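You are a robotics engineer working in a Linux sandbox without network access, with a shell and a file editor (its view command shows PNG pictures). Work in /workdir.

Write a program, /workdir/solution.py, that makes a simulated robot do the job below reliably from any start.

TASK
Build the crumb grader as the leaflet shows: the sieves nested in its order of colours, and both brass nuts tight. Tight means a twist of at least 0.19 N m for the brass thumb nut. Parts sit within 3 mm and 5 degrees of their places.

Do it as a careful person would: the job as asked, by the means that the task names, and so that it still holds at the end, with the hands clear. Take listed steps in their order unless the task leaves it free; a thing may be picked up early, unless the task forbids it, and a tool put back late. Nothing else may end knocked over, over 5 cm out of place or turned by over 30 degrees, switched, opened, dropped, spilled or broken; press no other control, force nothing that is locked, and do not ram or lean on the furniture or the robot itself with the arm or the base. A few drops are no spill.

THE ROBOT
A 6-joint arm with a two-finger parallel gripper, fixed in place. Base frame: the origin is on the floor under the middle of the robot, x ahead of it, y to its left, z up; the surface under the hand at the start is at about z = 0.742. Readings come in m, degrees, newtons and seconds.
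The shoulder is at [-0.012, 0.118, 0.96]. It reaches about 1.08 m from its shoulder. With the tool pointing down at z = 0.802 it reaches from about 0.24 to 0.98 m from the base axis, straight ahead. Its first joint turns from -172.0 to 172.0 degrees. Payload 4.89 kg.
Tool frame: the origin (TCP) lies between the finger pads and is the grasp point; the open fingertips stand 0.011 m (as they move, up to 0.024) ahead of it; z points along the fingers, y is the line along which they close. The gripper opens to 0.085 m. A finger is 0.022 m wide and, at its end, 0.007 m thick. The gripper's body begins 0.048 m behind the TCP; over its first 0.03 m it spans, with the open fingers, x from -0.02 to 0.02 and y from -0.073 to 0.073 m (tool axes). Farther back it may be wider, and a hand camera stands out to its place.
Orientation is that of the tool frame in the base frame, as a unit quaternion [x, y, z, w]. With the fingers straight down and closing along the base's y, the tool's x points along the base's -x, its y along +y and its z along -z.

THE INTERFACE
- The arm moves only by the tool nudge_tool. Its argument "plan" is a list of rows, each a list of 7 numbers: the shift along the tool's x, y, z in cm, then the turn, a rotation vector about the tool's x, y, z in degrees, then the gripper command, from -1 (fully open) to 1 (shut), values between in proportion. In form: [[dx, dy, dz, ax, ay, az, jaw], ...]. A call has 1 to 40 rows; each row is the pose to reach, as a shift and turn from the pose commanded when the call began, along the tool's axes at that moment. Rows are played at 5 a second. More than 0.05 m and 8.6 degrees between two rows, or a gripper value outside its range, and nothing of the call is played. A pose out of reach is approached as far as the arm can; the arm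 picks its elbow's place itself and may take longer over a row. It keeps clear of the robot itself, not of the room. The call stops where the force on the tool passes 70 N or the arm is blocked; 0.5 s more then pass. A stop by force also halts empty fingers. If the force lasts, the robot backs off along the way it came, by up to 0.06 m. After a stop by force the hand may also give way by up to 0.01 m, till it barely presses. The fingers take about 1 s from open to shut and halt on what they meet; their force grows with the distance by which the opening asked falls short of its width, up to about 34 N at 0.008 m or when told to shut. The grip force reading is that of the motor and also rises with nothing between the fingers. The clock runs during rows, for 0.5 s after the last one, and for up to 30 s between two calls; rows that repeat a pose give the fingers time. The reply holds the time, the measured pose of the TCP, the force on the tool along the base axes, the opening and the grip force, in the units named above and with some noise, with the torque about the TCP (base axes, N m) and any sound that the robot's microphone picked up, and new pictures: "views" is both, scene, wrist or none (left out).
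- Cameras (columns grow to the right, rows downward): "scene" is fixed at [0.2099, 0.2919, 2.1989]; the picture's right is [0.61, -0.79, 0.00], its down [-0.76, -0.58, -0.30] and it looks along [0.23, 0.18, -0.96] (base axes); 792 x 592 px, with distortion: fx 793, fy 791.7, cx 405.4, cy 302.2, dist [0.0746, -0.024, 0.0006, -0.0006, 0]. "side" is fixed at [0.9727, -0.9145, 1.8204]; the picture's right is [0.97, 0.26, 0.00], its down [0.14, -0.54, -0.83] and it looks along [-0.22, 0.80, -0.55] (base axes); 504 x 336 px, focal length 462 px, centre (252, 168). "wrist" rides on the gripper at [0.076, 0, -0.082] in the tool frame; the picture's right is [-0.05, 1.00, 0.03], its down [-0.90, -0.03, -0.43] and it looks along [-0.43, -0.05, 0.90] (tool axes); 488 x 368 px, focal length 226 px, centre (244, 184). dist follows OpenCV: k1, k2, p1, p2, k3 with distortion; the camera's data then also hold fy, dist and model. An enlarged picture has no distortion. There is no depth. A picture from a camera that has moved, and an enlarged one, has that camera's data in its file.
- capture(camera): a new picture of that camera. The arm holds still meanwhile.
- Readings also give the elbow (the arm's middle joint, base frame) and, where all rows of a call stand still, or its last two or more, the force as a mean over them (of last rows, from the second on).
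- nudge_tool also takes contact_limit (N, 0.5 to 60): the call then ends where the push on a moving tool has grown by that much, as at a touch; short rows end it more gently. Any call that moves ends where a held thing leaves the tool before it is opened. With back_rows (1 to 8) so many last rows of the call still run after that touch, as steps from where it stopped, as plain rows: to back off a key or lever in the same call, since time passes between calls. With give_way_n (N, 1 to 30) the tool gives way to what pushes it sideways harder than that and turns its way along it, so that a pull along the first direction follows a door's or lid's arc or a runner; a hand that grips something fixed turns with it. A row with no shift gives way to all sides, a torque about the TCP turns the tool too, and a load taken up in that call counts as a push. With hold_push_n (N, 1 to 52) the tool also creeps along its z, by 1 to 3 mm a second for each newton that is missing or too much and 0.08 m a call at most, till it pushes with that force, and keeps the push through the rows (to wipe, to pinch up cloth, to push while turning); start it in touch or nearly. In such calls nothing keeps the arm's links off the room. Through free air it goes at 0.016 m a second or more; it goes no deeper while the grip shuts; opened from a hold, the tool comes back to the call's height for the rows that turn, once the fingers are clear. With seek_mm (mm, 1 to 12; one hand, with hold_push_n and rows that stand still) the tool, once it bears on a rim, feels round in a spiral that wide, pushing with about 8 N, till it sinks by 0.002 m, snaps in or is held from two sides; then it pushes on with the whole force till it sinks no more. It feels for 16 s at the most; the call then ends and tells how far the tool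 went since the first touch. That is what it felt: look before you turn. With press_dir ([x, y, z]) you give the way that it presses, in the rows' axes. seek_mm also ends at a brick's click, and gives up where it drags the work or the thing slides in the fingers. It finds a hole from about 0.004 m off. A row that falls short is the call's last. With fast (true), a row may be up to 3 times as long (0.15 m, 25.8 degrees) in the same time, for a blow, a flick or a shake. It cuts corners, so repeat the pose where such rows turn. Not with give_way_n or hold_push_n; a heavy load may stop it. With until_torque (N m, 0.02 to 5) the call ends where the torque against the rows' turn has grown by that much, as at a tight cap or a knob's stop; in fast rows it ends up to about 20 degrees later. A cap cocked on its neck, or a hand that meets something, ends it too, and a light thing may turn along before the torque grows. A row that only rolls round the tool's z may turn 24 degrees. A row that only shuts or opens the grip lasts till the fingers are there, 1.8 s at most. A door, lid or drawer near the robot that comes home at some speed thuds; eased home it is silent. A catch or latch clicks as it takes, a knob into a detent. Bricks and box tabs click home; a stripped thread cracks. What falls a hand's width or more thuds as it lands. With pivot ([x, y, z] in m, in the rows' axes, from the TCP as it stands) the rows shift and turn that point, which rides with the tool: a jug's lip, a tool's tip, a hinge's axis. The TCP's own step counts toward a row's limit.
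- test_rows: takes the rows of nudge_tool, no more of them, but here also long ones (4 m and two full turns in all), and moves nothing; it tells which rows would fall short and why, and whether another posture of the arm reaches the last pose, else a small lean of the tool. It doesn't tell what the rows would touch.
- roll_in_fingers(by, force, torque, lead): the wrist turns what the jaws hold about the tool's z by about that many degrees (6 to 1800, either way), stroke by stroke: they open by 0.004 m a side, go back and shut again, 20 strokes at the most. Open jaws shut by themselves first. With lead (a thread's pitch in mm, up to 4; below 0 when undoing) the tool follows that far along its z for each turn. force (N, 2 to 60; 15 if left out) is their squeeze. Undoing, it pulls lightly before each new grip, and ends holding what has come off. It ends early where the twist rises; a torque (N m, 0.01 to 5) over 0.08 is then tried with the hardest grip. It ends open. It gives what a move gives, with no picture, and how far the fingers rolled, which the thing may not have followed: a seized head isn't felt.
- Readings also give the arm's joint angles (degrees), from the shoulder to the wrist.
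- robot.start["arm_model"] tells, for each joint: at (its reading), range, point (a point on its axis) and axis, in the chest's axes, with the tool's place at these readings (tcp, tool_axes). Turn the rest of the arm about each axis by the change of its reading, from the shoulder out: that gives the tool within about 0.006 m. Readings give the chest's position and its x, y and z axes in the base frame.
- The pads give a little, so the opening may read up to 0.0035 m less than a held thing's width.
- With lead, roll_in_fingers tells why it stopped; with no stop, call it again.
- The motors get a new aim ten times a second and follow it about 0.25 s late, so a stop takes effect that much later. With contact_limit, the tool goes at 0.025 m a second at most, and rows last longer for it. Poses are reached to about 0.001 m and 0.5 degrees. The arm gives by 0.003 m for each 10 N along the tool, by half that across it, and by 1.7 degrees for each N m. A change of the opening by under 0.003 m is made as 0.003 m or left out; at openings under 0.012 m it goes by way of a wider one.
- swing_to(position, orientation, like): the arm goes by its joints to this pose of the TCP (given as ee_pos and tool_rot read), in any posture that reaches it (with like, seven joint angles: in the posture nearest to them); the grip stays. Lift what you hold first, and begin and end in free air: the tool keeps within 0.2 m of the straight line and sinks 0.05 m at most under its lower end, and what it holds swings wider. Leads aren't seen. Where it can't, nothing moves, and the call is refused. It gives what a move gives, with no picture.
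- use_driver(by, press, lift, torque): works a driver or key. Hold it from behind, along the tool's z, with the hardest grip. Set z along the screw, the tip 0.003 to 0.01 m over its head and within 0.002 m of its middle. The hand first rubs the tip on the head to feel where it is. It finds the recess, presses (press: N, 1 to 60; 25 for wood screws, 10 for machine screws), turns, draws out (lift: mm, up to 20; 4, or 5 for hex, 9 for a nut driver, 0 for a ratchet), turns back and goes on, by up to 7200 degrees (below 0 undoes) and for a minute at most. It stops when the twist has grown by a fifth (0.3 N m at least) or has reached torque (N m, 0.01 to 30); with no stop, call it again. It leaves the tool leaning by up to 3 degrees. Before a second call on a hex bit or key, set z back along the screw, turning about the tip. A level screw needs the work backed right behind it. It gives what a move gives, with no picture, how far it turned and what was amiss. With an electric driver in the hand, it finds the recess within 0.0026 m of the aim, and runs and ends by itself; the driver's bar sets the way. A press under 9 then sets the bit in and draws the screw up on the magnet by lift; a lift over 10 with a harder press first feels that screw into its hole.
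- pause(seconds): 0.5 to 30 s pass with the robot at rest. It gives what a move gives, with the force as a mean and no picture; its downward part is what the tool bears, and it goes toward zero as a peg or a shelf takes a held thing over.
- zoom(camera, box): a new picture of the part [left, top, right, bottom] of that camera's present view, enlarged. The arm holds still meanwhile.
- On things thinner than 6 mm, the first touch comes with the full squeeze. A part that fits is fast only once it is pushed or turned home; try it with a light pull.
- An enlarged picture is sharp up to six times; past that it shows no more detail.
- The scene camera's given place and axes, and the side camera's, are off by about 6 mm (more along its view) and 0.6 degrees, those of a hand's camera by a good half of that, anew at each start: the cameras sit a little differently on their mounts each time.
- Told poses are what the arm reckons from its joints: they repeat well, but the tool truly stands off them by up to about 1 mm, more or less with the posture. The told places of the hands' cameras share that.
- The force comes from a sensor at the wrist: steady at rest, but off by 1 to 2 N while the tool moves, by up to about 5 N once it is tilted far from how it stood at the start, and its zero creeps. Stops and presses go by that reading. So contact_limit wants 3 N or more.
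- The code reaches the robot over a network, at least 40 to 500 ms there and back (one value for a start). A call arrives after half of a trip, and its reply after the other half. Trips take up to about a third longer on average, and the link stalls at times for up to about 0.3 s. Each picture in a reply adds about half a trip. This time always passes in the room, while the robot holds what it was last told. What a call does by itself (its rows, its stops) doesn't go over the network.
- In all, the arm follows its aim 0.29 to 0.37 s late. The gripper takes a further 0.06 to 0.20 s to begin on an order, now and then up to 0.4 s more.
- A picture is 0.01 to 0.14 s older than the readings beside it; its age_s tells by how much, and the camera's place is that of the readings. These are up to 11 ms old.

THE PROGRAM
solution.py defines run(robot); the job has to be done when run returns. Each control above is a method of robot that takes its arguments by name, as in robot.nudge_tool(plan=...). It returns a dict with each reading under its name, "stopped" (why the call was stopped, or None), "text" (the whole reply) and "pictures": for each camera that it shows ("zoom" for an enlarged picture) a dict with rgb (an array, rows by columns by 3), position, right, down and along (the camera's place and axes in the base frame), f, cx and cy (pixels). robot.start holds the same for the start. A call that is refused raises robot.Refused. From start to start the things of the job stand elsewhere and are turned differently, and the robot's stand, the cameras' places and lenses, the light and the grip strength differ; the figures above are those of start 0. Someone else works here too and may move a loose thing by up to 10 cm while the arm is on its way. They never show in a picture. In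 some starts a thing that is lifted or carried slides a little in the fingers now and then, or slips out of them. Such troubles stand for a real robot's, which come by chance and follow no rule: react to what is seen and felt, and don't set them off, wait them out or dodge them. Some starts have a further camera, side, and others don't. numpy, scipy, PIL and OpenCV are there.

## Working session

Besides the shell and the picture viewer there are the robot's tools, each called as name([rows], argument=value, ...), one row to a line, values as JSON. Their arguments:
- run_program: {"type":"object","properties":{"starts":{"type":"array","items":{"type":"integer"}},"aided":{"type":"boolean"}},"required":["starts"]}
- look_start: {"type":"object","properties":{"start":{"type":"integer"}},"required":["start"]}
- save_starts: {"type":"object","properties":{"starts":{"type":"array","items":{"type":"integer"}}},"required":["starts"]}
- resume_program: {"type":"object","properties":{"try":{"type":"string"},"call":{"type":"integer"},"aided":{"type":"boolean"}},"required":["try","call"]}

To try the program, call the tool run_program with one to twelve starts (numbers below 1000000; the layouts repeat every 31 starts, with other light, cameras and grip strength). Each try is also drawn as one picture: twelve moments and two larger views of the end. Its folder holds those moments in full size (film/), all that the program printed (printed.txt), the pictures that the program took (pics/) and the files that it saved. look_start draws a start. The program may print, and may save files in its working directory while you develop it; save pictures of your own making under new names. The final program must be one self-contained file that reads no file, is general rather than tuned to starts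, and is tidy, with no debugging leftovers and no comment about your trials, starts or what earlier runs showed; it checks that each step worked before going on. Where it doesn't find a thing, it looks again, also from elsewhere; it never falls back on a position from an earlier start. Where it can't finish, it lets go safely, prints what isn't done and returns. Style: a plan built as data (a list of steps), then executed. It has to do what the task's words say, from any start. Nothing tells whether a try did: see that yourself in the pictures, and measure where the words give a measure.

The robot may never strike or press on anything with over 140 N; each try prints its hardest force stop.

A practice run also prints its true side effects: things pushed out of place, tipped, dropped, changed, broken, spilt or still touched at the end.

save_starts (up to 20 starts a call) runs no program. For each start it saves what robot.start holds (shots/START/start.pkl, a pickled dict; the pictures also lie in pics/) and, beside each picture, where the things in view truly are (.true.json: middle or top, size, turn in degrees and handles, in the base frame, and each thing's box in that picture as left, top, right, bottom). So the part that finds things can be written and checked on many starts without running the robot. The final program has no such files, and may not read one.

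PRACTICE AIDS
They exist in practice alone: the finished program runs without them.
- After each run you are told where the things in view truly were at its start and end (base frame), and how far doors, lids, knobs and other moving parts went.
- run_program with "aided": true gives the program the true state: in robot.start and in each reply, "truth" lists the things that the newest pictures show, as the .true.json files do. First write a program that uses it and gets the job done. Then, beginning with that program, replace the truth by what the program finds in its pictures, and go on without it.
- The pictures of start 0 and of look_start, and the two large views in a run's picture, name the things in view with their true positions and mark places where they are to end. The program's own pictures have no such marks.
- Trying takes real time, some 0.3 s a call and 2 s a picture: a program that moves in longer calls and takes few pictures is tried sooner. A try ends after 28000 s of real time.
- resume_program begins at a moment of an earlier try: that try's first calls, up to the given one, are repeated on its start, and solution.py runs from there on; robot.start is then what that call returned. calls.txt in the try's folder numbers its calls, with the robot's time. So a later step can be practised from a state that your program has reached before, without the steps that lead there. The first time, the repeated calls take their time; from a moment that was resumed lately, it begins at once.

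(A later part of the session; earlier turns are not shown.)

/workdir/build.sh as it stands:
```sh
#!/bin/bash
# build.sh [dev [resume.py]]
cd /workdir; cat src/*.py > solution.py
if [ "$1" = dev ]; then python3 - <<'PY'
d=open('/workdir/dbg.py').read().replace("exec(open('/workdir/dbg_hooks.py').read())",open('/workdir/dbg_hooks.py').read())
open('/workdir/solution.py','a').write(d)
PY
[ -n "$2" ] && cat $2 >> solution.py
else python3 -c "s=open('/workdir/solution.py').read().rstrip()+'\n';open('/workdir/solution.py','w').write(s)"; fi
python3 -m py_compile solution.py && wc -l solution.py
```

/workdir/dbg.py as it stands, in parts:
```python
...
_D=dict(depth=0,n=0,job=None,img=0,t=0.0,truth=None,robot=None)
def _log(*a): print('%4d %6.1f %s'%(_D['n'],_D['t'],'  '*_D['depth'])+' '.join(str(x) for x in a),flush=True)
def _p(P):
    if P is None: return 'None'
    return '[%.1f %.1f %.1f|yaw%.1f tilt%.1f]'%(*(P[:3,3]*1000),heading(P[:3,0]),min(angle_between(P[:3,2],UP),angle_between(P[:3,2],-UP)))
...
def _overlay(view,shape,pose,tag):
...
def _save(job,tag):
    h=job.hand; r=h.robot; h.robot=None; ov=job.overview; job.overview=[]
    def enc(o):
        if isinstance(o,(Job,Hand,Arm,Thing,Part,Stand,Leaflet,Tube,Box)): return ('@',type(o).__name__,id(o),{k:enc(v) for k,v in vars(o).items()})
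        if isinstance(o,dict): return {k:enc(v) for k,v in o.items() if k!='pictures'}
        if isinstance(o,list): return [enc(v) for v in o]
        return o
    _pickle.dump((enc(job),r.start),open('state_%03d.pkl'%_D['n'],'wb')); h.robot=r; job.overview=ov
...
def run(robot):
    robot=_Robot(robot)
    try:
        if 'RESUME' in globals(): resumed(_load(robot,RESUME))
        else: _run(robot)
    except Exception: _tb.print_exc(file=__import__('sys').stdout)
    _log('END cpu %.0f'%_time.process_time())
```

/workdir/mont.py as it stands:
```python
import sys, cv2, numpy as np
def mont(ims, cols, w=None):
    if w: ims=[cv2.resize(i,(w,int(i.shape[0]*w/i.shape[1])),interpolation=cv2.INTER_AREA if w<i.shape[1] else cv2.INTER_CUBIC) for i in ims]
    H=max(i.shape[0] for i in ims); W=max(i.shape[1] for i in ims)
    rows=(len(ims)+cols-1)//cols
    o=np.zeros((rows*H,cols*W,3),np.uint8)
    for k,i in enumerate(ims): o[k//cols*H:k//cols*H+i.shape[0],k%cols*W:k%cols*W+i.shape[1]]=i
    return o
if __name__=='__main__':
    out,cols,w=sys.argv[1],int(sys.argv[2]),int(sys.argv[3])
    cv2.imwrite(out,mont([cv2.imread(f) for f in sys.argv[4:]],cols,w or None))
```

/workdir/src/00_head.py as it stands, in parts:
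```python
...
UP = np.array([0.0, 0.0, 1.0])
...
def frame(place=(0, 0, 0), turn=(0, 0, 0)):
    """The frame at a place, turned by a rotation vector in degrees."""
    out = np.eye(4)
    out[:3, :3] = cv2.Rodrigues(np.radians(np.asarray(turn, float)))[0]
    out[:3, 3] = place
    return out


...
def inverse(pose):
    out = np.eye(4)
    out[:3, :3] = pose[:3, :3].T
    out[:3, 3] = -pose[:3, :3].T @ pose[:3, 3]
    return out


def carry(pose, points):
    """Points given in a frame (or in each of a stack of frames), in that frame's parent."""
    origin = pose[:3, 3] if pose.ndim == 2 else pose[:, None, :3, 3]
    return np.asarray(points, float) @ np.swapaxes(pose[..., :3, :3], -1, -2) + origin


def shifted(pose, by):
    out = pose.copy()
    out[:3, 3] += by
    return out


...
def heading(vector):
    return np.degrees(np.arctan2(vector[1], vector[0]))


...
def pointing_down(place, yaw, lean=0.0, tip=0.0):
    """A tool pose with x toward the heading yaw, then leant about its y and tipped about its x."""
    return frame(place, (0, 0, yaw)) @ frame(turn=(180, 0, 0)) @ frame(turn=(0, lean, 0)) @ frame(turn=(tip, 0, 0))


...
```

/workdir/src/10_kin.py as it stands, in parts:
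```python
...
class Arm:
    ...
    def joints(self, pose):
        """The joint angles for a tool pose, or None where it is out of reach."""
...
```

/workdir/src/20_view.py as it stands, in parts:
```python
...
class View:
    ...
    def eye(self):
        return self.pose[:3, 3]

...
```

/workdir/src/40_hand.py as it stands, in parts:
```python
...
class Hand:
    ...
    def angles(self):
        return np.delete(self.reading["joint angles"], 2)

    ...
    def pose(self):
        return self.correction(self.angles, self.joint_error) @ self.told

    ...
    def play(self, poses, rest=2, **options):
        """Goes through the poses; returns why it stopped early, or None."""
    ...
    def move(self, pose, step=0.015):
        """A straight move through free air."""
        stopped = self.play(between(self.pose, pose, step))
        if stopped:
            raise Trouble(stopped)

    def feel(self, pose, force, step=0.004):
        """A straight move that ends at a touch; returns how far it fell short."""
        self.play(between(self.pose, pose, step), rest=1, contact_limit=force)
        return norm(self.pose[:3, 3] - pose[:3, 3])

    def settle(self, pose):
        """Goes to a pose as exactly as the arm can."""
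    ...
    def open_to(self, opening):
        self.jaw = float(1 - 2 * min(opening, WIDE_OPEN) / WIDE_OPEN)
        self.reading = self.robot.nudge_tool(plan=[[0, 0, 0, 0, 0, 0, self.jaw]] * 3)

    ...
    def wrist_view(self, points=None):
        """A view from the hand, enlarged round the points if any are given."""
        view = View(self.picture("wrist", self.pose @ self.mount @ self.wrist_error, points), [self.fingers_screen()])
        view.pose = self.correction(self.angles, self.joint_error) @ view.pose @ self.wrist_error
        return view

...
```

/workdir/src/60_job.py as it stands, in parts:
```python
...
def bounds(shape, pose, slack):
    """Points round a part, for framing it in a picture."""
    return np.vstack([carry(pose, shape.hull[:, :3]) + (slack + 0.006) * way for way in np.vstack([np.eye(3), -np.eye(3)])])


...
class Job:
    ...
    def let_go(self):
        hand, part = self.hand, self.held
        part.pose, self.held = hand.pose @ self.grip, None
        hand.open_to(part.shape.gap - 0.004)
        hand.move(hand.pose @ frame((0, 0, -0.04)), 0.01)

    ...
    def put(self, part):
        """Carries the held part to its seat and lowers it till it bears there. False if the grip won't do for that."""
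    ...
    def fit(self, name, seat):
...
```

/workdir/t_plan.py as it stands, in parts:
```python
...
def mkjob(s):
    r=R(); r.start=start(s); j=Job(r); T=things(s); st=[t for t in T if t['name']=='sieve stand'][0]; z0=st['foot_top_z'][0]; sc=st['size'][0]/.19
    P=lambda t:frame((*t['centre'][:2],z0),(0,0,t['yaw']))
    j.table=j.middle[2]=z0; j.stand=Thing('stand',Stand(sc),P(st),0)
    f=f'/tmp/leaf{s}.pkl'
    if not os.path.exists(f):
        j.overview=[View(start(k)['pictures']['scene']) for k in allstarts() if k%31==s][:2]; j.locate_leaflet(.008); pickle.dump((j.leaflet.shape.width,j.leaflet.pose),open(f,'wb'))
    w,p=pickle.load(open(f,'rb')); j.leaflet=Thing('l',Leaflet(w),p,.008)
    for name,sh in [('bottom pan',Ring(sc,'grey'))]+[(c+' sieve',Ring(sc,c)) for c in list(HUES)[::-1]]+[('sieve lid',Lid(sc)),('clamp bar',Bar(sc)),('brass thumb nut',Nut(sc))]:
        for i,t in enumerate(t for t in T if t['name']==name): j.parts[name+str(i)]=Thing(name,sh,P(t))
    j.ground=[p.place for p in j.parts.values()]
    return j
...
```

resume_program(try="runs/010_start0", call=168, aided=true)

```text
start 0: the program ran to its end; ended at 440 s after 39 calls; force stops 0; side effects: wj thumb0 is still touched; picture: runs/011_start0/film.png
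truly, at the start (base frame, m): sieve stand middle [0.518, 0.572, 0.823], turned -55.0 degrees; bottom pan middle [0.229, 0.663, 0.757], turned 61.0 degrees; blue sieve middle [0.499, 0.925, 0.757], turned -63.0 degrees; green sieve middle [0.717, 0.24, 0.757], turned -102.0 degrees; yellow sieve middle [0.241, 0.862, 0.757], turned 37.0 degrees; red sieve middle [0.638, 0.418, 0.757], turned 160.0 degrees; sieve lid middle [0.867, 0.42, 0.758], turned 39.0 degrees; clamp bar middle [0.445, 0.763, 0.747], turned -40.0 degrees; brass thumb nut middle [0.729, 0.516, 0.751], turned 47.0 degrees; brass thumb nut middle [0.95, 0.17, 0.751], turned -11.0 degrees
truly, at the end (base frame, m): sieve stand middle [0.518, 0.572, 0.823], turned -55.0 degrees; bottom pan middle [0.518, 0.573, 0.775], turned 117.0 degrees; blue sieve middle [0.518, 0.572, 0.798], turned -87.0 degrees; green sieve middle [0.518, 0.572, 0.822], turned -78.0 degrees; yellow sieve middle [0.518, 0.572, 0.845], turned 2.0 degrees; red sieve middle [0.518, 0.572, 0.869], turned 176.0 degrees; sieve lid middle [0.518, 0.572, 0.893], turned 55.0 degrees; clamp bar middle [0.518, 0.572, 0.892], turned -55.0 degrees; brass thumb nut middle [0.478, 0.629, 0.945], turned 62.0 degrees; brass thumb nut middle [0.95, 0.17, 0.751], turned -11.0 degrees; grader leaflet middle [0.727, 0.751, 0.874], turned -42.0 degrees
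nut,View,[0.7295 0.5183 0.7422],0.0250,0.0010) -> True [728.8 516.6 742.2|yaw-0.0 tilt0.0]ERR [-0.2  0.6  0.6] truetilt 0 yaw 47.0 cpu0.1
 196  416.8     best_grasp(first nut) -> [728.8 516.6 772.0|yaw-75.0 tilt0.0] room 39.5 cpu0.0
 200  424.7     settle([728.8 516.6 807.0|yaw-75.0 tilt0.0]) -> None miss [-0.4  0.1 -0.3] cpu0.0
 201  427.6       . nudge_tool {'contact_limit': 5} z772.2 F [-0.3, 0.1, 0.8] T [-0.01, -0.01, 0.0] op42.0 g 0.1 
 201  427.6     feel([728.8 516.6 772.0|yaw-75.0 tilt0.0],5) -> 0.0004  cpu0.0
 202  429.1     settle([728.8 516.6 772.0|yaw-75.0 tilt0.0]) -> None miss [0.2 0.5 0.2] cpu0.0
 204  430.9       fit_loose share 0.57
 204  430.9     measure_grip() -> None grip[-0.1 0.2 29.1|yaw-74.7 tilt0.2] op26.7 ERR [-0.1 -0.2  1.3] truetilt 0 yaw 47.0 cpu0.9
 205  434.6   SAVED before put
 205  434.6   put(first nut)
 207  439.6       fit_loose share 0.53
 207  439.6     !! measure_grip() the first nut is not in the fingers as it should be
 207  439.6   !! put(first nut) the first nut is not in the fingers as it should be
 207  439.6 !! fit(first nut,[68.9 0.0 162.8|yaw0.0 tilt0.0]) the first nut is not in the fingers as it should be
Traceback (most recent call last):
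  File "solution.py", line 1553, in run
    if 'RESUME' in globals(): resumed(_load(robot,RESUME))
                              ~~~~~~~^^^^^^^^^^^^^^^^^^^^^
  File "solution.py", line 1561, in resumed
    for n,s in steps[-2:]: job.fit(n,s)
                           ~~~~~~~^^^^^
  File "solution.py", line 1523, in g
    _save(self,name); _log('SAVED before',name); return f(self,*a)
                                                        ~^^^^^^^^^
  File "solution.py", line 1490, in g
    try: r=f(self,*a,**k)
           ~^^^^^^^^^^^^^
  File "solution.py", line 1413, in fit
    if self.put(part):
       ~~~~~~~~^^^^^^
  File "solution.py", line 1523, in g
    _save(self,name); _log('SAVED before',name); return f(self,*a)
                                                        ~^^^^^^^^^
  File "solution.py", line 1490, in g
    try: r=f(self,*a,**k)
           ~^^^^^^^^^^^^^
  File "solution.py", line 1402, in put
    self.measure_grip()
    ~~~~~~~~~~~~~~~~~^^
  File "solution.py", line 1490, in g
    try: r=f(self,*a,**k)
           ~^^^^^^^^^^^^^
  File "solution.py", line 1314, in measure_grip
    raise Trouble(f"the {self.held.name} is not in the fingers as it should be")
<run_path>.Trouble: the first nut is not in the fingers as it should be
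 207  439.6 END cpu 5
```

```bash
cd /workdir && cat > lg.sh <<'EOF'
#!/bin/bash
# lg.sh run [from [to]]
awk -v a=${2:-0} -v b=${3:-99999} '($1+0>=a && $1+0<=b) || $1+0==0' runs/$1*/printed.txt | grep -v "settle(\|best_grasp\|feel(\|let_go\|SAVED" | sed 's/View,\[[^]]*\],//; s/truetilt/tt/; s/nudge_tool//; s/; the commanded pose is now the measured one//; s/ cpu0.[0-9]//; s/  */ /g' | cut -c1-${W:-200}
EOF
chmod +x lg.sh; ./lg.sh 011 0 195 | head -24; python3 mont.py v/a.png 4 330 runs/011_start0/o*.jpg
```

```text
 168 0.0 fit(clamp bar,[0.0 0.0 143.1|yaw0.0 tilt0.0])
 168 0.0 take(clamp bar)
 171 368.9 spot(clamp bar,0.0250,0.0010) -> True [451.8 771.4 742.2|yaw141.0 tilt0.0]ERR [-0.2 0.4 0.1] tt 0 yaw -39.0
 176 379.6 . {'contact_limit': 5} z767.5 F [0.1, 0.1, 0.8] T [-0.02, 0.0, 0.0] op56.3 g 0.0 
 179 383.1 fit_loose share 0.99
 179 383.1 measure_grip() -> None grip[-0.0 0.2 24.1|yaw-179.8 tilt0.1] op37.1 ERR [-0.2 0.4 1.3] tt 0 yaw -39.0
 180 385.9 put(clamp bar)
 182 391.1 fit_loose share 0.95
 182 391.1 measure_grip() -> None grip[-0.1 0.0 24.2|yaw-179.8 tilt0.3] op37.1 ERR [-0.3 -0.2 1. ] tt 1 yaw -55.0
 184 393.3 fit_loose share 0.99
 184 393.3 measure_grip() -> None grip[0.2 -0.0 24.0|yaw-179.8 tilt0.1] op37.1 ERR [0. 0.7 1.4] tt 0 yaw -55.0
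 191 407.9 . {'contact_limit': 4} z912.3 F [0.0, 0.1, 0.9] T [-0.05, 0.01, -0.01] op37.1 g 32.5 stopped in row 22: the force on the tool changed by as much as was asked; the commanded pose now lies on
 193 411.8 fit(first nut,[68.9 0.0 162.8|yaw0.0 tilt0.0])
 193 411.8 take(first nut)
Traceback (most recent call last):
 File "solution.py", line 1553, in run
 if 'RESUME' in globals(): resumed(_load(robot,RESUME))
 ~~~~~~~^^^^^^^^^^^^^^^^^^^^^
 File "solution.py", line 1561, in resumed
 for n,s in steps[-2:]: job.fit(n,s)
 ~~~~~~~^^^^^
 File "solution.py", line 1523, in g
 File "solution.py", line 1490, in g
```

View /workdir/v/a.png

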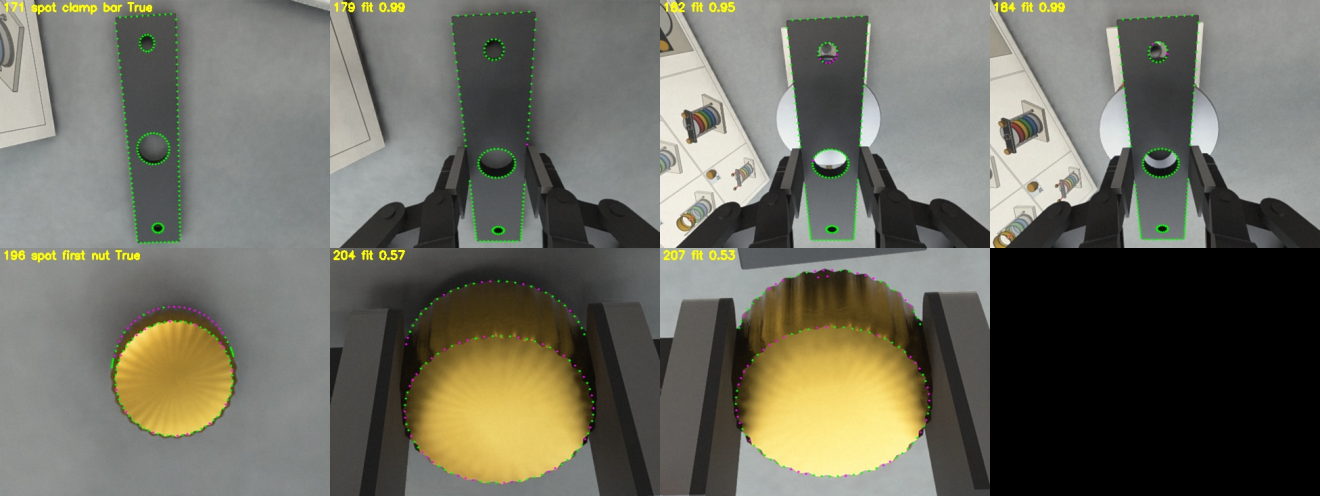

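```bash
cd /workdir && python3 - <<'EOF'
f='src/60_job.py'; s=open(f).read()
s=s.replace('''    return np.vstack([carry(pose, shape.hull[:, :3]) + (slack + 0.006) * way for way in np.vstack([np.eye(3), -np.eye(3)])])''','''    slack = max(slack + 0.006, 0.045 - shape.radius)
    return np.vstack([carry(pose, shape.hull[:, :3]) + slack * way for way in np.vstack([np.eye(3), -np.eye(3)])])''')
open(f,'w').write(s)
s=open('dbg.py').read()
s=s.replace("    except Exception: _tb","    except Trouble as e: _log('TROUBLE',e)\n    except Exception: _tb")
open('dbg.py','w').write(s)
EOF
cat > r1.py <<'EOF'
RESUME='/workdir/runs/011_start0/state_205.pkl'
def resumed(job):
    _D['n']=207; h=job.hand; part=job.held; R=h.robot
    job.put(part)
    def look(tag):
        v=h.wrist_view(bounds(part.shape,h.pose@job.grip,.01)); _overlay(v,part.shape,None,tag)
        _log(tag,[(t['name'],t['centre'],t['yaw'],t['tilt'],t['foot_top_z']) for t in _D['truth'] if t['name'] in('brass thumb nut','sieve stand') and t['centre'][2]>.8], 'nut in stand',_p(inverse(job.stand.pose)@h.pose@job.grip),'q6',h.angles[5])
    look('touch')
    h.reading=R.nudge_tool(plan=[[0,0,0,0,0,15*k,1] for k in range(1,7)],hold_push_n=4)
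    look('90')
    for k in range(4):
        h.reading=R.roll_in_fingers(by=360,lead=1.25,torque=.3)
        look('roll')
EOF
./build.sh dev r1.py
```

```text
1571 solution.py
```

resume_program(try="runs/011_start0", call=207, aided=true)

```text
start 0: the program ran to its end; ended at 574 s after 19 calls; force stops 0; side effects: the hand isn't clear of wj stand; picture: runs/012_start0/film.png
truly, at the start (base frame, m): sieve stand middle [0.518, 0.572, 0.823], turned -55.0 degrees; bottom pan middle [0.229, 0.663, 0.757], turned 61.0 degrees; blue sieve middle [0.499, 0.925, 0.757], turned -63.0 degrees; green sieve middle [0.717, 0.24, 0.757], turned -102.0 degrees; yellow sieve middle [0.241, 0.862, 0.757], turned 37.0 degrees; red sieve middle [0.638, 0.418, 0.757], turned 160.0 degrees; sieve lid middle [0.867, 0.42, 0.758], turned 39.0 degrees; clamp bar middle [0.445, 0.763, 0.747], turned -40.0 degrees; brass thumb nut middle [0.729, 0.516, 0.751], turned 47.0 degrees; brass thumb nut middle [0.95, 0.17, 0.751], turned -11.0 degrees
truly, at the end (base frame, m): sieve stand middle [0.518, 0.572, 0.823], turned -55.0 degrees; bottom pan middle [0.518, 0.573, 0.775], turned 117.0 degrees; blue sieve middle [0.518, 0.572, 0.798], turned -87.0 degrees; green sieve middle [0.518, 0.572, 0.822], turned -78.0 degrees; yellow sieve middle [0.518, 0.572, 0.845], turned 2.0 degrees; red sieve middle [0.518, 0.572, 0.869], turned 176.0 degrees; sieve lid middle [0.518, 0.572, 0.893], turned 55.0 degrees; clamp bar middle [0.518, 0.572, 0.892], turned -55.0 degrees; brass thumb nut middle [0.478, 0.628, 0.908], turned -25.0 degrees; brass thumb nut middle [0.95, 0.17, 0.751], turned -11.0 degrees; grader leaflet middle [0.727, 0.751, 0.874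], turned -42.0 degrees
ntact_limit': 4} z934.4 F [0.2, 0.3, 0.6] T [-0.08, 0.02, -0.02] op26.7 g 33.9 stopped in row 7: the force on the tool changed by as much as was asked; the commanded pose now lies on the row's line, as far along as the tool got
 215  450.9   feel([477.7 628.5 930.3|yaw-59.4 tilt0.2],4,0.0012) -> 0.0039  cpu0.0
 216  450.9 touch [('sieve stand', [0.518, 0.572, 0.823], -55.0, 0, [0.742, 0.905]), ('brass thumb nut', [0.478, 0.628, 0.913], 62.0, 0, [0.903, 0.922])] nut in stand [68.4 0.0 162.7|yaw-110.1 tilt0.2] q6 -74.4
 217  453.5 . nudge_tool {'hold_push_n': 4} z934.1 F [0.4, 0.2, 2.9] T [-0.24, -0.1, 0.01] op26.7 g 33.9 
 218  453.5 90 [('sieve stand', [0.518, 0.572, 0.823], -55.0, 0, [0.742, 0.905]), ('brass thumb nut', [0.478, 0.628, 0.912], -27.0, 0, [0.903, 0.922])] nut in stand [68.7 -0.1 162.4|yaw159.8 tilt0.3] q6 15.6
 219  482.8 . roll_in_fingers {'by': 360, 'lead': 1.25, 'torque': 0.3} z932.5 F [0.0, 0.2, 0.5] T [-0.04, -0.01, -0.01] op41.2 g 0.0 mean force: [-0.08, 0.37, 0.48] / fingers rolled: 360.0 / strokes: 4
 220  482.8 roll [('sieve stand', [0.518, 0.572, 0.823], -55.0, 0, [0.742, 0.905]), ('brass thumb nut', [0.478, 0.628, 0.911], -27.0, 0, [0.902, 0.92])] nut in stand [68.8 -0.4 160.8|yaw159.8 tilt0.9] q6 15.4
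 221  512.9 . roll_in_fingers {'by': 360, 'lead': 1.25, 'torque': 0.3} z931.7 F [-0.3, 0.6, 0.5] T [-0.09, -0.03, 0.01] op41.2 g 0.1 mean force: [0.06, 0.8, 0.64] / fingers rolled: 360.0 / strokes: 4
 222  512.9 roll [('sieve stand', [0.518, 0.572, 0.823], -55.0, 0, [0.742, 0.905]), ('brass thumb nut', [0.478, 0.628, 0.91], -27.0, 0, [0.901, 0.919])] nut in stand [68.9 -0.6 160.0|yaw159.5 tilt1.0] q6 15.7
 223  542.5 . roll_in_fingers {'by': 360, 'lead': 1.25, 'torque': 0.3} z931.0 F [-0.3, 0.4, 0.6] T [-0.06, -0.04, -0.01] op41.2 g 0.0 mean force: [-0.4, 0.62, 0.5] / fingers rolled: 360.0 / strokes: 4
 224  542.5 roll [('sieve stand', [0.518, 0.572, 0.823], -55.0, 0, [0.742, 0.905]), ('brass thumb nut', [0.478, 0.628, 0.909], -26.0, 0, [0.899, 0.918])] nut in stand [68.9 -0.2 159.3|yaw159.5 tilt2.0] q6 15.4
 225  573.5 . roll_in_fingers {'by': 360, 'lead': 1.25, 'torque': 0.3} z930.4 F [-0.2, 0.1, 0.5] T [-0.03, -0.02, 0.0] op40.9 g 0.0 mean force: [-0.36, 0.3, 0.74] / fingers rolled: 360.0 / strokes: 4
 226  573.5 roll [('sieve stand', [0.518, 0.572, 0.823], -55.0, 0, [0.742, 0.905]), ('brass thumb nut', [0.478, 0.628, 0.908], -25.0, 0, [0.898, 0.917])] nut in stand [69.1 -1.3 158.7|yaw159.0 tilt2.0] q6 15.9
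 226  573.5 END cpu 1
```

```bash
cd /workdir && cat > r1.py <<'EOF'
RESUME='/workdir/runs/011_start0/state_205.pkl'
def resumed(job):
    _D['n']=226; h=job.hand; part=job.held; R=h.robot; h.jaw=0
    def look(tag):
        v=h.wrist_view(bounds(part.shape,h.pose@job.grip,.01)); _overlay(v,part.shape,None,tag)
        _log(tag,[(t['centre'],t['yaw'],t['foot_top_z']) for t in _D['truth'] if t['name'] in('brass thumb nut','sieve stand') and t['centre'][2]>.8],_p(inverse(job.stand.pose)@h.pose@job.grip),'q6',h.angles[5])
    post=carry(job.stand.pose,(job.stand.shape.posts[0],0,0)); z=h.pose[2,3]-.001
    yaw0=heading(h.pose[:3,0])+h.angles[5]
    P=lambda roll,z:pointing_down((*post[:2],z),yaw0-roll)
    for k in range(8):
        h.open_to(.04); h.move(P(h.angles[5],z)); h.play([P(r,z) for r in np.linspace(h.angles[5],-150,41)[1:]]); h.settle(P(-150,z)); h.open_to(0)
        _log('closed',h.reading['contact_force'],h.reading['torque'])
        h.reading=R.nudge_tool(plan=[[0,0,.125*20*i/360,0,0,20*i,1] for i in range(1,16)],until_torque=.08); z-=.00125*300/360
        look('stroke')
        if h.reading['stopped']: break
    h.open_to(.04); h.play([P(r,z) for r in np.linspace(h.angles[5],-100,41)[1:]]); h.open_to(0)
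    for k in range(24):
        h.reading=R.nudge_tool(plan=[[0,0,0,0,0,5,1]]*3); print('%.1f'%h.angles[5],h.reading['torque'][2],h.reading['contact_force'],end='; ')
        if k%6==5: look('tight')
EOF
./build.sh dev r1.py
```

```text
1577 solution.py
```

resume_program(try="runs/012_start0", call=226, aided=true)

```text
start 0: the program ran to its end; ended at 693 s after 57 calls; force stops 0; side effects: wj thumb0 is still touched; picture: runs/013_start0/film.png
truly, at the start (base frame, m): sieve stand middle [0.518, 0.572, 0.823], turned -55.0 degrees; bottom pan middle [0.229, 0.663, 0.757], turned 61.0 degrees; blue sieve middle [0.499, 0.925, 0.757], turned -63.0 degrees; green sieve middle [0.717, 0.24, 0.757], turned -102.0 degrees; yellow sieve middle [0.241, 0.862, 0.757], turned 37.0 degrees; red sieve middle [0.638, 0.418, 0.757], turned 160.0 degrees; sieve lid middle [0.867, 0.42, 0.758], turned 39.0 degrees; clamp bar middle [0.445, 0.763, 0.747], turned -40.0 degrees; brass thumb nut middle [0.729, 0.516, 0.751], turned 47.0 degrees; brass thumb nut middle [0.95, 0.17, 0.751], turned -11.0 degrees
truly, at the end (base frame, m): sieve stand middle [0.518, 0.572, 0.823], turned -55.0 degrees; bottom pan middle [0.518, 0.573, 0.775], turned 117.0 degrees; blue sieve middle [0.518, 0.572, 0.798], turned -87.0 degrees; green sieve middle [0.518, 0.572, 0.822], turned -78.0 degrees; yellow sieve middle [0.518, 0.572, 0.845], turned 2.0 degrees; red sieve middle [0.518, 0.572, 0.869], turned 176.0 degrees; sieve lid middle [0.518, 0.572, 0.894], turned 55.0 degrees; clamp bar middle [0.517, 0.573, 0.898], turned -54.0 degrees; brass thumb nut middle [0.478, 0.628, 0.904], turned 121.0 degrees; brass thumb nut middle [0.95, 0.17, 0.751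], turned -11.0 degrees; grader leaflet middle [0.727, 0.751, 0.874], turned -42.0 degrees
: 0.08} z928.5 F [-0.1, 0.2, 0.6] T [-0.07, -0.04, 0.02] op26.4 g 33.8 
 234  594.7 stroke [([0.518, 0.572, 0.823], -55.0, [0.742, 0.905]), ([0.478, 0.628, 0.906], 33.0, [0.897, 0.916])] [68.5 -0.4 156.9|yaw24.8 tilt0.4] q6 150.7
 239  610.3 settle([477.5 628.6 928.0|yaw15.4 tilt0.0]) -> None miss [ 0.2 -0.2  0.7] cpu0.0
 240  612.1 closed [0.0, 0.5, 1.4] [-0.03, 0.01, 0.0]
 241  616.4 . nudge_tool {'until_torque': 0.08} z928.1 F [-0.1, 0.6, 1.4] T [-0.08, -0.02, 0.02] op26.4 g 33.8 
 242  616.4 stroke [([0.518, 0.572, 0.823], -55.0, [0.742, 0.905]), ([0.478, 0.628, 0.905], 93.0, [0.896, 0.915])] [68.2 -0.1 156.5|yaw24.7 tilt0.3] q6 150.9
 248  633.3 settle([477.5 628.6 927.0|yaw15.4 tilt0.0]) -> None miss [-0.3 -0.4 -0.2] cpu0.0
 249  635.2 closed [0.2, -2.3, 1.2] [-0.12, -0.03, 0.0]
 250  639.9 . nudge_tool {'until_torque': 0.08} z926.4 F [0.3, 0.4, 0.8] T [-0.05, 0.01, -0.05] op26.4 g 33.6 stopped in row 12: the torque grew by the amount asked; the commanded pose is now the measured one
 251  639.9 stroke [([0.518, 0.572, 0.823], -55.0, [0.742, 0.905]), ([0.478, 0.628, 0.905], -119.0, [0.895, 0.914])] [68.1 -0.8 154.8|yaw112.9 tilt0.3] q6 62.7
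-94.7 0.03 [0.2, 0.3, 0.5]; -89.4 0.04 [-0.1, 0.6, 0.5]; -84.7 0.03 [-0.2, 0.5, 0.9]; -79.5 0.03 [-0.1, 0.4, 0.5]; -74.3 0.02 [0.3, 0.3, 0.5]; -69.3 0.01 [-0.3, 0.6, 0.7];  262  663.1 tight [([0.518, 0.572, 0.823], -55.0, [0.742, 0.905]), ([0.478, 0.628, 0.905], -149.0, [0.895, 0.914])] [69.0 -0.0 154.0|yaw-115.2 tilt0.5] q6 -69.3
-64.6 0.01 [0.3, 0.8, 0.9]; -59.6 0.01 [0.1, 0.0, 0.8]; -54.4 0.04 [0.2, 0.6, 0.6]; -49.6 0.04 [0.2, 0.7, 0.6]; -44.7 0.03 [0.4, 0.5, 0.9]; -39.5 0.02 [0.2, -0.1, 0.8];  269  672.5 tight [([0.518, 0.572, 0.823], -55.0, [0.742, 0.905]), ([0.478, 0.628, 0.905], -179.0, [0.895, 0.914])] [69.0 -0.3 153.9|yaw-145.1 tilt0.5] q6 -39.5
-34.6 0.03 [0.2, 0.4, 0.7]; -29.5 0.02 [0.1, 0.2, 0.6]; -24.7 0.01 [0.1, 0.1, 0.8]; -19.7 0.0 [0.0, 0.3, 0.7]; -14.7 0.0 [0.1, 0.3, 0.8]; -9.8 0.02 [0.3, 0.2, 0.9];  276  681.9 tight [([0.518, 0.572, 0.823], -55.0, [0.742, 0.905]), ([0.478, 0.628, 0.904], 151.0, [0.895, 0.914])] [69.0 -0.6 153.8|yaw-174.9 tilt0.4] q6 -9.8
-4.6 0.02 [0.4, 0.4, 1.0]; 0.5 0.02 [0.5, 0.1, 0.9]; 5.5 0.03 [0.4, 0.0, 0.7]; 10.5 0.02 [-0.2, 0.0, -2.1]; 15.5 0.01 [-0.5, -0.1, -2.3]; 20.6 0.01 [-0.7, -0.4, -2.2];  283  692.1 tight [([0.518, 0.572, 0.823], -55.0, [0.742, 0.905]), ([0.478, 0.628, 0.904], 121.0, [0.895, 0.914])] [68.7 -0.8 153.7|yaw154.9 tilt0.3] q6 20.6
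 283  692.1 END cpu 1
```

```bash
cd /workdir && W=420 ./lg.sh 013 0 255 | head -12
```

```text
 232 590.8 closed [0.7, -1.2, 0.7] [-0.05, -0.01, -0.02]
 233 594.7 . {'until_torque': 0.08} z928.5 F [-0.1, 0.2, 0.6] T [-0.07, -0.04, 0.02] op26.4 g 33.8 
 234 594.7 stroke [([0.518, 0.572, 0.823], -55.0, [0.742, 0.905]), ([0.478, 0.628, 0.906], 33.0, [0.897, 0.916])] [68.5 -0.4 156.9|yaw24.8 tilt0.4] q6 150.7
 240 612.1 closed [0.0, 0.5, 1.4] [-0.03, 0.01, 0.0]
 241 616.4 . {'until_torque': 0.08} z928.1 F [-0.1, 0.6, 1.4] T [-0.08, -0.02, 0.02] op26.4 g 33.8 
 242 616.4 stroke [([0.518, 0.572, 0.823], -55.0, [0.742, 0.905]), ([0.478, 0.628, 0.905], 93.0, [0.896, 0.915])] [68.2 -0.1 156.5|yaw24.7 tilt0.3] q6 150.9
 249 635.2 closed [0.2, -2.3, 1.2] [-0.12, -0.03, 0.0]
 250 639.9 . {'until_torque': 0.08} z926.4 F [0.3, 0.4, 0.8] T [-0.05, 0.01, -0.05] op26.4 g 33.6 stopped in row 12: the torque grew by the amount asked
 251 639.9 stroke [([0.518, 0.572, 0.823], -55.0, [0.742, 0.905]), ([0.478, 0.628, 0.905], -119.0, [0.895, 0.914])] [68.1 -0.8 154.8|yaw112.9 tilt0.3] q6 62.7
```

```bash
cd /workdir && ls runs && python3 mont.py v/a.png 4 330 $(ls runs/013_start0/o*.jpg | sed -n '1p;3p;5p;7p') && ls runs/013_start0/film
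```

```text
003_start0
005_start22
006_start22
007_start22
008_start0
009_start0
010_start0
011_start0
012_start0
013_start0
00_440s.png
01_483s.png
02_483s.png
03_513s.png
04_543s.png
05_574s.png
06_574s.png
07_609s.png
08_642s.png
09_677s.png
10_677s.png
11_693s.png
```

View /workdir/v/a.png

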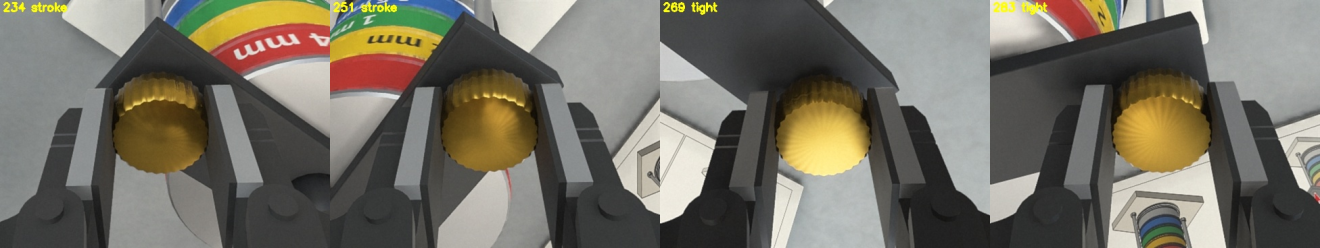

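View /workdir/runs/013_start0/film.png

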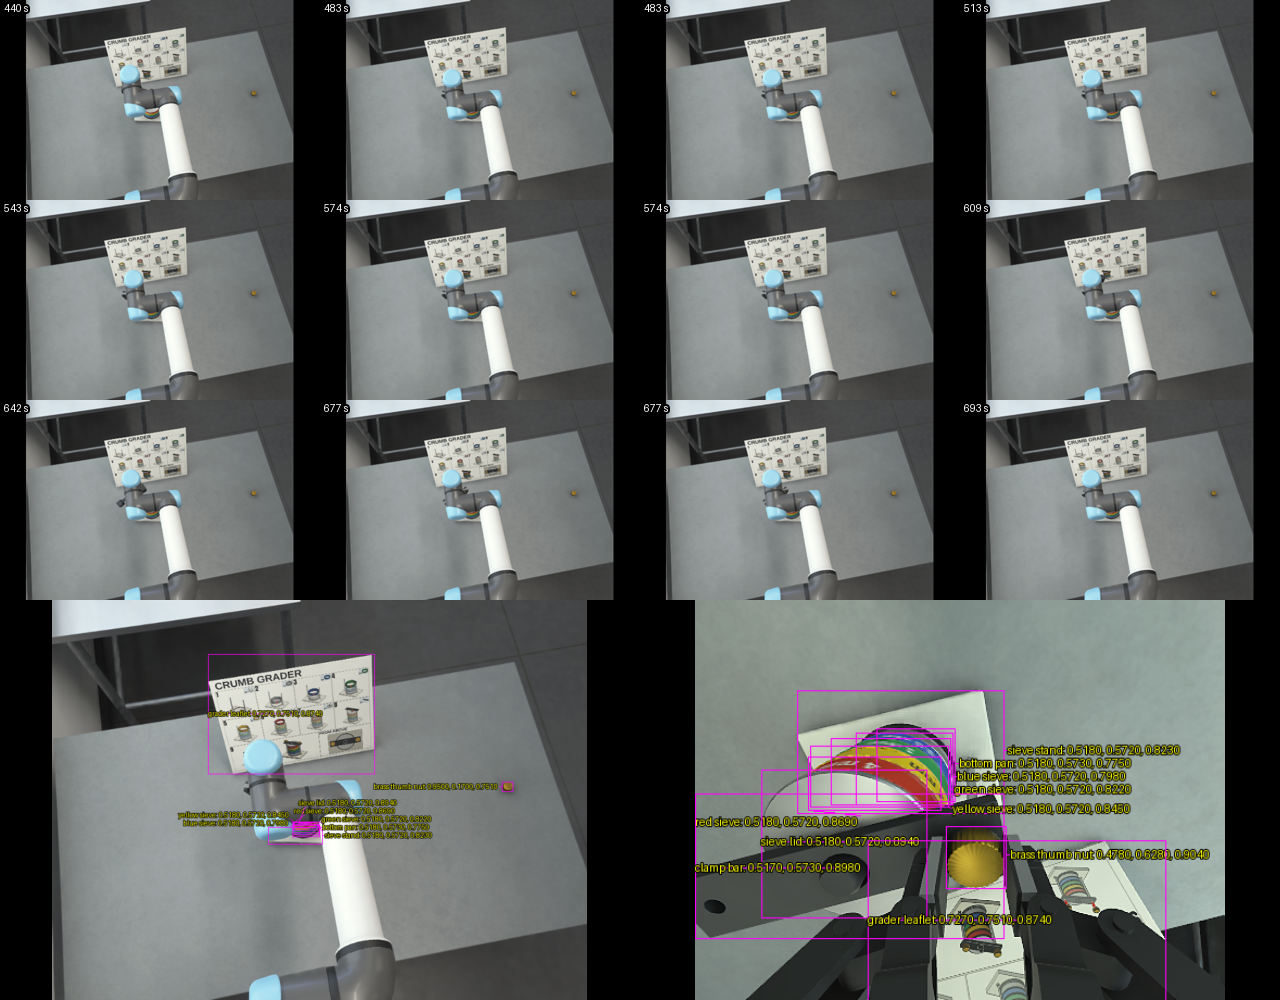

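```bash
cd /workdir
cat > r1.py <<'EOF'
RESUME='/workdir/runs/011_start0/state_205.pkl'
def resumed(job):
    _D['n']=226; h=job.hand; R=h.robot; h.jaw=0; mm=job.stand.shape.mm
    n1=job.held; job.let_go(); n1.seated=True
    part=job.parts['second nut']; job.fit('second nut',frame((-70*mm,0,165*mm)))
    def look(tag):
        v=h.wrist_view(); 
        _log(tag,[(t['name'][:5],t['centre'][2],t['yaw'],t['tilt']) for t in _D['truth'] if t['name'] in('brass thumb nut','sieve stand','clamp bar')],_p(inverse(job.stand.pose)@h.pose@job.grip),'q6',h.angles[5])
    look('touch')
    n=int((160-h.angles[5])/15)
    h.reading=R.nudge_tool(plan=[[0,0,0,0,0,15*k,1] for k in range(1,n+1)],hold_push_n=4); look('first %d'%(15*n))
    for k in range(3):
        h.reading=R.nudge_tool(plan=[[0,0,-.08,0,0,0,1]]*3); _log('pull',h.reading['ee_pos'][2],h.reading['contact_force'])
    post=carry(job.stand.pose,(-70*mm,0,0)); z=h.pose[2,3]-.0015
    yaw0=heading(h.pose[:3,0])+h.angles[5]
    P=lambda roll,z:pointing_down((*post[:2],z),yaw0-roll)
    for k in range(4):
        h.open_to(.04); h.play([P(r,z) for r in np.linspace(h.angles[5],-150,41)[1:]]); h.open_to(0)
        h.reading=R.nudge_tool(plan=[[0,0,.125*20*i/360,0,0,20*i,1] for i in range(1,16)],until_torque=.08); z-=.00125*300/360
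        look('stroke')
    _save(job,'x')
EOF
./build.sh dev r1.py
```

```text
1579 solution.py
```

resume_program(try="runs/012_start0", call=226, aided=true)

```text
start 0: the program ran to its end; ended at 705 s after 56 calls; force stops 0; side effects: wj thumb1 is still touched; picture: runs/014_start0/film.png
truly, at the start (base frame, m): sieve stand middle [0.518, 0.572, 0.823], turned -55.0 degrees; bottom pan middle [0.229, 0.663, 0.757], turned 61.0 degrees; blue sieve middle [0.499, 0.925, 0.757], turned -63.0 degrees; green sieve middle [0.717, 0.24, 0.757], turned -102.0 degrees; yellow sieve middle [0.241, 0.862, 0.757], turned 37.0 degrees; red sieve middle [0.638, 0.418, 0.757], turned 160.0 degrees; sieve lid middle [0.867, 0.42, 0.758], turned 39.0 degrees; clamp bar middle [0.445, 0.763, 0.747], turned -40.0 degrees; brass thumb nut middle [0.729, 0.516, 0.751], turned 47.0 degrees; brass thumb nut middle [0.95, 0.17, 0.751], turned -11.0 degrees
truly, at the end (base frame, m): sieve stand middle [0.518, 0.572, 0.823], turned -55.0 degrees; bottom pan middle [0.518, 0.573, 0.775], turned 117.0 degrees; blue sieve middle [0.518, 0.572, 0.798], turned -87.0 degrees; green sieve middle [0.518, 0.572, 0.822], turned -78.0 degrees; yellow sieve middle [0.518, 0.572, 0.845], turned 2.0 degrees; red sieve middle [0.518, 0.572, 0.869], turned 176.0 degrees; sieve lid middle [0.518, 0.572, 0.893], turned 54.0 degrees; clamp bar middle [0.518, 0.572, 0.892], turned -55.0 degrees; brass thumb nut middle [0.478, 0.628, 0.908], turned -25.0 degrees; brass thumb nut middle [0.557, 0.516, 0.908], turned -159.0 degrees; grader leaflet middle [0.727, 0.751, 0.874], turned -42.0 degrees
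  0.5  0.6] truetilt 0 yaw 24.0 cpu0.0
 250  617.5       fit_loose share 0.88
 250  617.5     measure_grip() -> None grip[0.5 0.0 28.8|yaw89.9 tilt1.3] op26.4 ERR [-1.1  1.1  1.2] truetilt 1 yaw 23.0 cpu0.0
 251  619.5     settle([557.0 516.3 938.3|yaw125.3 tilt1.3]) -> None miss [ 0.2  0.3 -0.6] cpu0.0
 252  621.4       . nudge_tool {'contact_limit': 4} z933.7 F [-0.3, 0.8, 0.7] T [-0.09, 0.02, -0.01] op26.1 g 34.0 stopped in row 6: the force on the tool changed by as much as was asked; the commanded pose now lies on the row's line, as far along as the tool got
 252  621.4     feel([557.0 516.3 929.3|yaw125.3 tilt1.3],4,0.0012) -> 0.0041  cpu0.0
 253  621.4 touch [('sieve', 0.823, -55.0, 0), ('clamp', 0.892, -55.0, 0), ('brass', 0.913, 20.0, 0)] [-68.7 0.0 162.4|yaw-89.8 tilt0.3] q6 90.1
 254  623.5 . nudge_tool {'hold_push_n': 4} z933.4 F [-2.7, -1.2, 4.0] T [-0.09, 0.16, 0.02] op26.1 g 34.2 
 255  623.5 first 60 [('sieve', 0.823, -55.0, 0), ('clamp', 0.892, -55.0, 0), ('brass', 0.908, -25.0, 0), ('brass', 0.912, -40.0, 0)] [-68.8 0.0 162.2|yaw-150.0 tilt1.1] q6 150.4
 256  625.4 pull 0.9334 [-2.4, -1.5, 2.0]
 257  626.9 pull 0.9334 [-2.4, -1.2, 0.1]
 258  628.4 pull 0.9334 [-2.2, -1.3, 0.0]
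 263  646.5 . nudge_tool {'until_torque': 0.08} z931.1 F [-0.1, 0.8, 0.9] T [-0.05, 0.05, 0.01] op26.1 g 33.9 
 264  646.5 stroke [('sieve', 0.823, -55.0, 0), ('clamp', 0.892, -55.0, 0), ('brass', 0.908, -25.0, 0), ('brass', 0.911, 20.0, 0)] [-68.1 -0.6 159.9|yaw-149.3 tilt1.4] q6 149.3
 269  666.4 . nudge_tool {'until_torque': 0.08} z929.6 F [1.4, 5.2, 0.9] T [0.12, 0.2, 0.01] op26.1 g 33.6 
 270  666.4 stroke [('sieve', 0.823, -55.0, 0), ('clamp', 0.892, -55.0, 0), ('brass', 0.908, -25.0, 0), ('brass', 0.91, 80.0, 0)] [-68.1 -1.0 158.4|yaw-150.2 tilt1.1] q6 150.3
 275  685.9 . nudge_tool {'until_torque': 0.08} z928.7 F [1.5, 4.8, 1.0] T [-0.06, 0.02, 0.02] op26.1 g 34.0 
 276  685.9 stroke [('sieve', 0.823, -55.0, 0), ('clamp', 0.892, -55.0, 0), ('brass', 0.908, -25.0, 0), ('brass', 0.909, 141.0, 0)] [-68.3 -0.3 157.5|yaw-149.0 tilt1.5] q6 148.8
 280  700.9 . nudge_tool {} z929.2 F [0.9, 6.8, 0.8] T [0.01, 0.04, 0.0] op26.1 g 33.8 mean force: [0.48, 4.86, 0.83]
 281  704.8 . nudge_tool {'until_torque': 0.08} z928.3 F [0.2, 6.9, 0.7] T [0.08, 0.09, 0.0] op26.1 g 34.3 
 282  704.8 stroke [('sieve', 0.823, -55.0, 0), ('clamp', 0.892, -55.0, 0), ('brass', 0.908, -25.0, 0), ('brass', 0.908, -159.0, 0)] [-68.0 -0.8 157.1|yaw-150.2 tilt1.4] q6 150.2
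 282  704.8 END cpu 2
```

```bash
cd /workdir && ls runs runs/014_start0/*.pkl && cat > r1.py <<'EOF'
RESUME='/workdir/runs/014_start0/state_282.pkl'
def resumed(job):
    h=job.hand; R=h.robot; mm=job.stand.shape.mm
    def look(tag):
        v=h.wrist_view(); 
        _log(tag,[(t['name'][:5],t['centre'][2],t['yaw'],t['tilt']) for t in _D['truth'] if t['name'] in('brass thumb nut','sieve stand','clamp bar')],'q6',h.angles[5])
    z=h.pose[2,3]-.001
    for x in (-70,70,-70):
        post=carry(job.stand.pose,(x*mm,0,0))
        h.open_to(.04); h.move(shifted(h.pose,.04*UP))
        yaw0=h.arm.joints(pointing_down((*post[:2],z),200))[5]+200
        P=lambda roll,z:pointing_down((*post[:2],z),yaw0-roll)
        h.move(P(h.angles[5],z+.04)); h.move(P(h.angles[5],z))
        for k in range(3):
            h.open_to(.04); h.play([P(r,z) for r in np.linspace(h.angles[5],-150,41)[1:]]); h.settle(P(-150,z)); print('zero',h.reading['torque']); h.open_to(0)
            h.reading=R.nudge_tool(plan=[[0,0,.125*7*i/360,0,0,7*i,1] for i in range(1,36)],until_torque=.1)
            look('stroke')
            if h.reading['stopped']: break
            z-=.0008
        for k in range(25):
            h.reading=R.nudge_tool(plan=[[0,0,0,0,0,2,1]]*3); print('%.1f'%h.angles[5],h.reading['torque'][2],end='; ')
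            if abs(h.reading['torque'][2])>.3: break
        look('tight'); _save(job,'x')
EOF
./build.sh dev r1.py
```

```text
runs/014_start0/state_228.pkl
runs/014_start0/state_246.pkl
runs/014_start0/state_282.pkl

runs:
003_start0
005_start22
006_start22
007_start22
008_start0
009_start0
010_start0
011_start0
012_start0
013_start0
014_start0
1581 solution.py
```

resume_program(try="runs/014_start0", call=282, aided=true)

```text
start 0: the program ran to its end; ended at 1010 s after 142 calls; force stops 0; side effects: wj thumb1 is still touched; picture: runs/015_start0/film.png
truly, at the start (base frame, m): sieve stand middle [0.518, 0.572, 0.823], turned -55.0 degrees; bottom pan middle [0.229, 0.663, 0.757], turned 61.0 degrees; blue sieve middle [0.499, 0.925, 0.757], turned -63.0 degrees; green sieve middle [0.717, 0.24, 0.757], turned -102.0 degrees; yellow sieve middle [0.241, 0.862, 0.757], turned 37.0 degrees; red sieve middle [0.638, 0.418, 0.757], turned 160.0 degrees; sieve lid middle [0.867, 0.42, 0.758], turned 39.0 degrees; clamp bar middle [0.445, 0.763, 0.747], turned -40.0 degrees; brass thumb nut middle [0.729, 0.516, 0.751], turned 47.0 degrees; brass thumb nut middle [0.95, 0.17, 0.751], turned -11.0 degrees
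truly, at the end (base frame, m): sieve stand middle [0.518, 0.572, 0.823], turned -55.0 degrees; bottom pan middle [0.518, 0.573, 0.775], turned 117.0 degrees; blue sieve middle [0.518, 0.572, 0.798], turned -87.0 degrees; green sieve middle [0.518, 0.572, 0.822], turned -78.0 degrees; yellow sieve middle [0.518, 0.572, 0.845], turned 2.0 degrees; red sieve middle [0.518, 0.572, 0.869], turned 176.0 degrees; sieve lid middle [0.518, 0.572, 0.892], turned 55.0 degrees; clamp bar middle [0.518, 0.572, 0.891], turned -55.0 degrees; brass thumb nut middle [0.478, 0.628, 0.906], turned 143.0 degrees; brass thumb nut middle [0.557, 0.516, 0.906], turned 92.0 degrees; grader leaflet middle [0.727, 0.751, 0.874], turned -42.0 degrees
02, 0.0]
 346  860.9 . nudge_tool {'until_torque': 0.1} z924.4 F [0.3, 0.0, 0.9] T [-0.05, 0.02, 0.01] op26.4 g 33.8 
 347  860.9 stroke [('sieve', 0.823, -55.0, 0), ('clamp', 0.892, -54.0, 0), ('brass', 0.907, 89.0, 0), ('brass', 0.906, 139.0, 0)] q6 95.1
 351  874.8 settle([477.5 628.6 923.8|yaw16.2 tilt0.0]) -> None miss [-0.1  0.3  0.4] cpu0.0
zero [-0.03, 0.04, -0.01]
 353  888.2 . nudge_tool {'until_torque': 0.1} z923.1 F [4.9, -0.2, 0.8] T [-0.06, 0.07, 0.01] op26.1 g 33.4 
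 354  888.2 stroke [('sieve', 0.823, -55.0, 0), ('clamp', 0.892, -55.0, 0), ('brass', 0.906, -155.0, 0), ('brass', 0.906, 139.0, 0)] q6 95.0
 358  902.6 settle([477.5 628.6 923.0|yaw16.2 tilt0.0]) -> None miss [-0.6 -0.   0.7] cpu0.0
zero [-0.06, 0.04, -0.02]
 360  906.5 . nudge_tool {'until_torque': 0.1} z924.0 F [-0.4, 0.7, 0.6] T [0.13, 0.01, -0.06] op26.4 g 34.2 stopped in row 4: the torque grew by the amount asked; the commanded pose is now the measured one
 361  906.5 stroke [('sieve', 0.823, -55.0, 0), ('clamp', 0.892, -55.0, 0), ('brass', 0.906, -174.0, 0), ('brass', 0.906, 139.0, 0)] q6 -130.7
-128.7 0.05; -126.6 0.01; -125.0 -0.01; -122.7 -0.02; -120.9 0.02; -118.8 -0.03; -117.0 -0.03; -114.9 0.05; -112.8 -0.02; -110.8 0.01; -108.7 0.0; -106.7 0.03; -104.8 0.08; -102.7 0.05; -100.7 0.06; -98.7 0.08; -96.8 0.05; -94.9 0.07; -92.8 0.09; -90.9 0.04; -88.8 0.06; -87.0 0.1; -84.9 0.12; -83.1 0.07; -81.1 0.12;  387  944.9 tight [('sieve', 0.823, -55.0, 0), ('clamp', 0.892, -54.0, 0), ('brass', 0.906, 143.0, 0), ('brass', 0.906, 139.0, 0)] q6 -81.1
 395  968.1 settle([557.2 516.3 923.0|yaw5.3 tilt0.0]) -> None miss [0.1 0.  0.3] cpu0.0
zero [-0.09, 0.0, -0.01]
 397  971.0 . nudge_tool {'until_torque': 0.1} z923.6 F [-0.8, 1.3, 1.1] T [-0.1, -0.08, -0.08] op26.1 g 33.8 stopped in row 2: the torque grew by the amount asked; the commanded pose is now the measured one
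 398  971.0 stroke [('sieve', 0.823, -55.0, 0), ('clamp', 0.892, -54.0, 0), ('brass', 0.906, 143.0, 0), ('brass', 0.906, 138.0, 0)] q6 -148.7
-147.1 0.0; -145.1 0.07; -143.1 0.01; -141.2 0.08; -139.2 0.02; -137.2 0.11; -135.3 0.01; -133.4 0.11; -131.3 0.12; -129.2 0.09; -127.3 0.14; -125.3 0.08; -123.5 0.1; -121.5 0.09; -119.3 0.12; -117.4 0.1; -115.5 0.21; -113.2 0.13; -111.4 0.09; -109.6 0.14; -107.2 0.19; -105.4 0.15; -103.5 0.19; -101.5 0.21; -99.4 0.18;  424 1009.6 tight [('sieve', 0.823, -55.0, 0), ('clamp', 0.891, -55.0, 0), ('brass', 0.906, 143.0, 0), ('brass', 0.906, 92.0, 0)] q6 -99.4
 424 1009.6 END cpu 1
```

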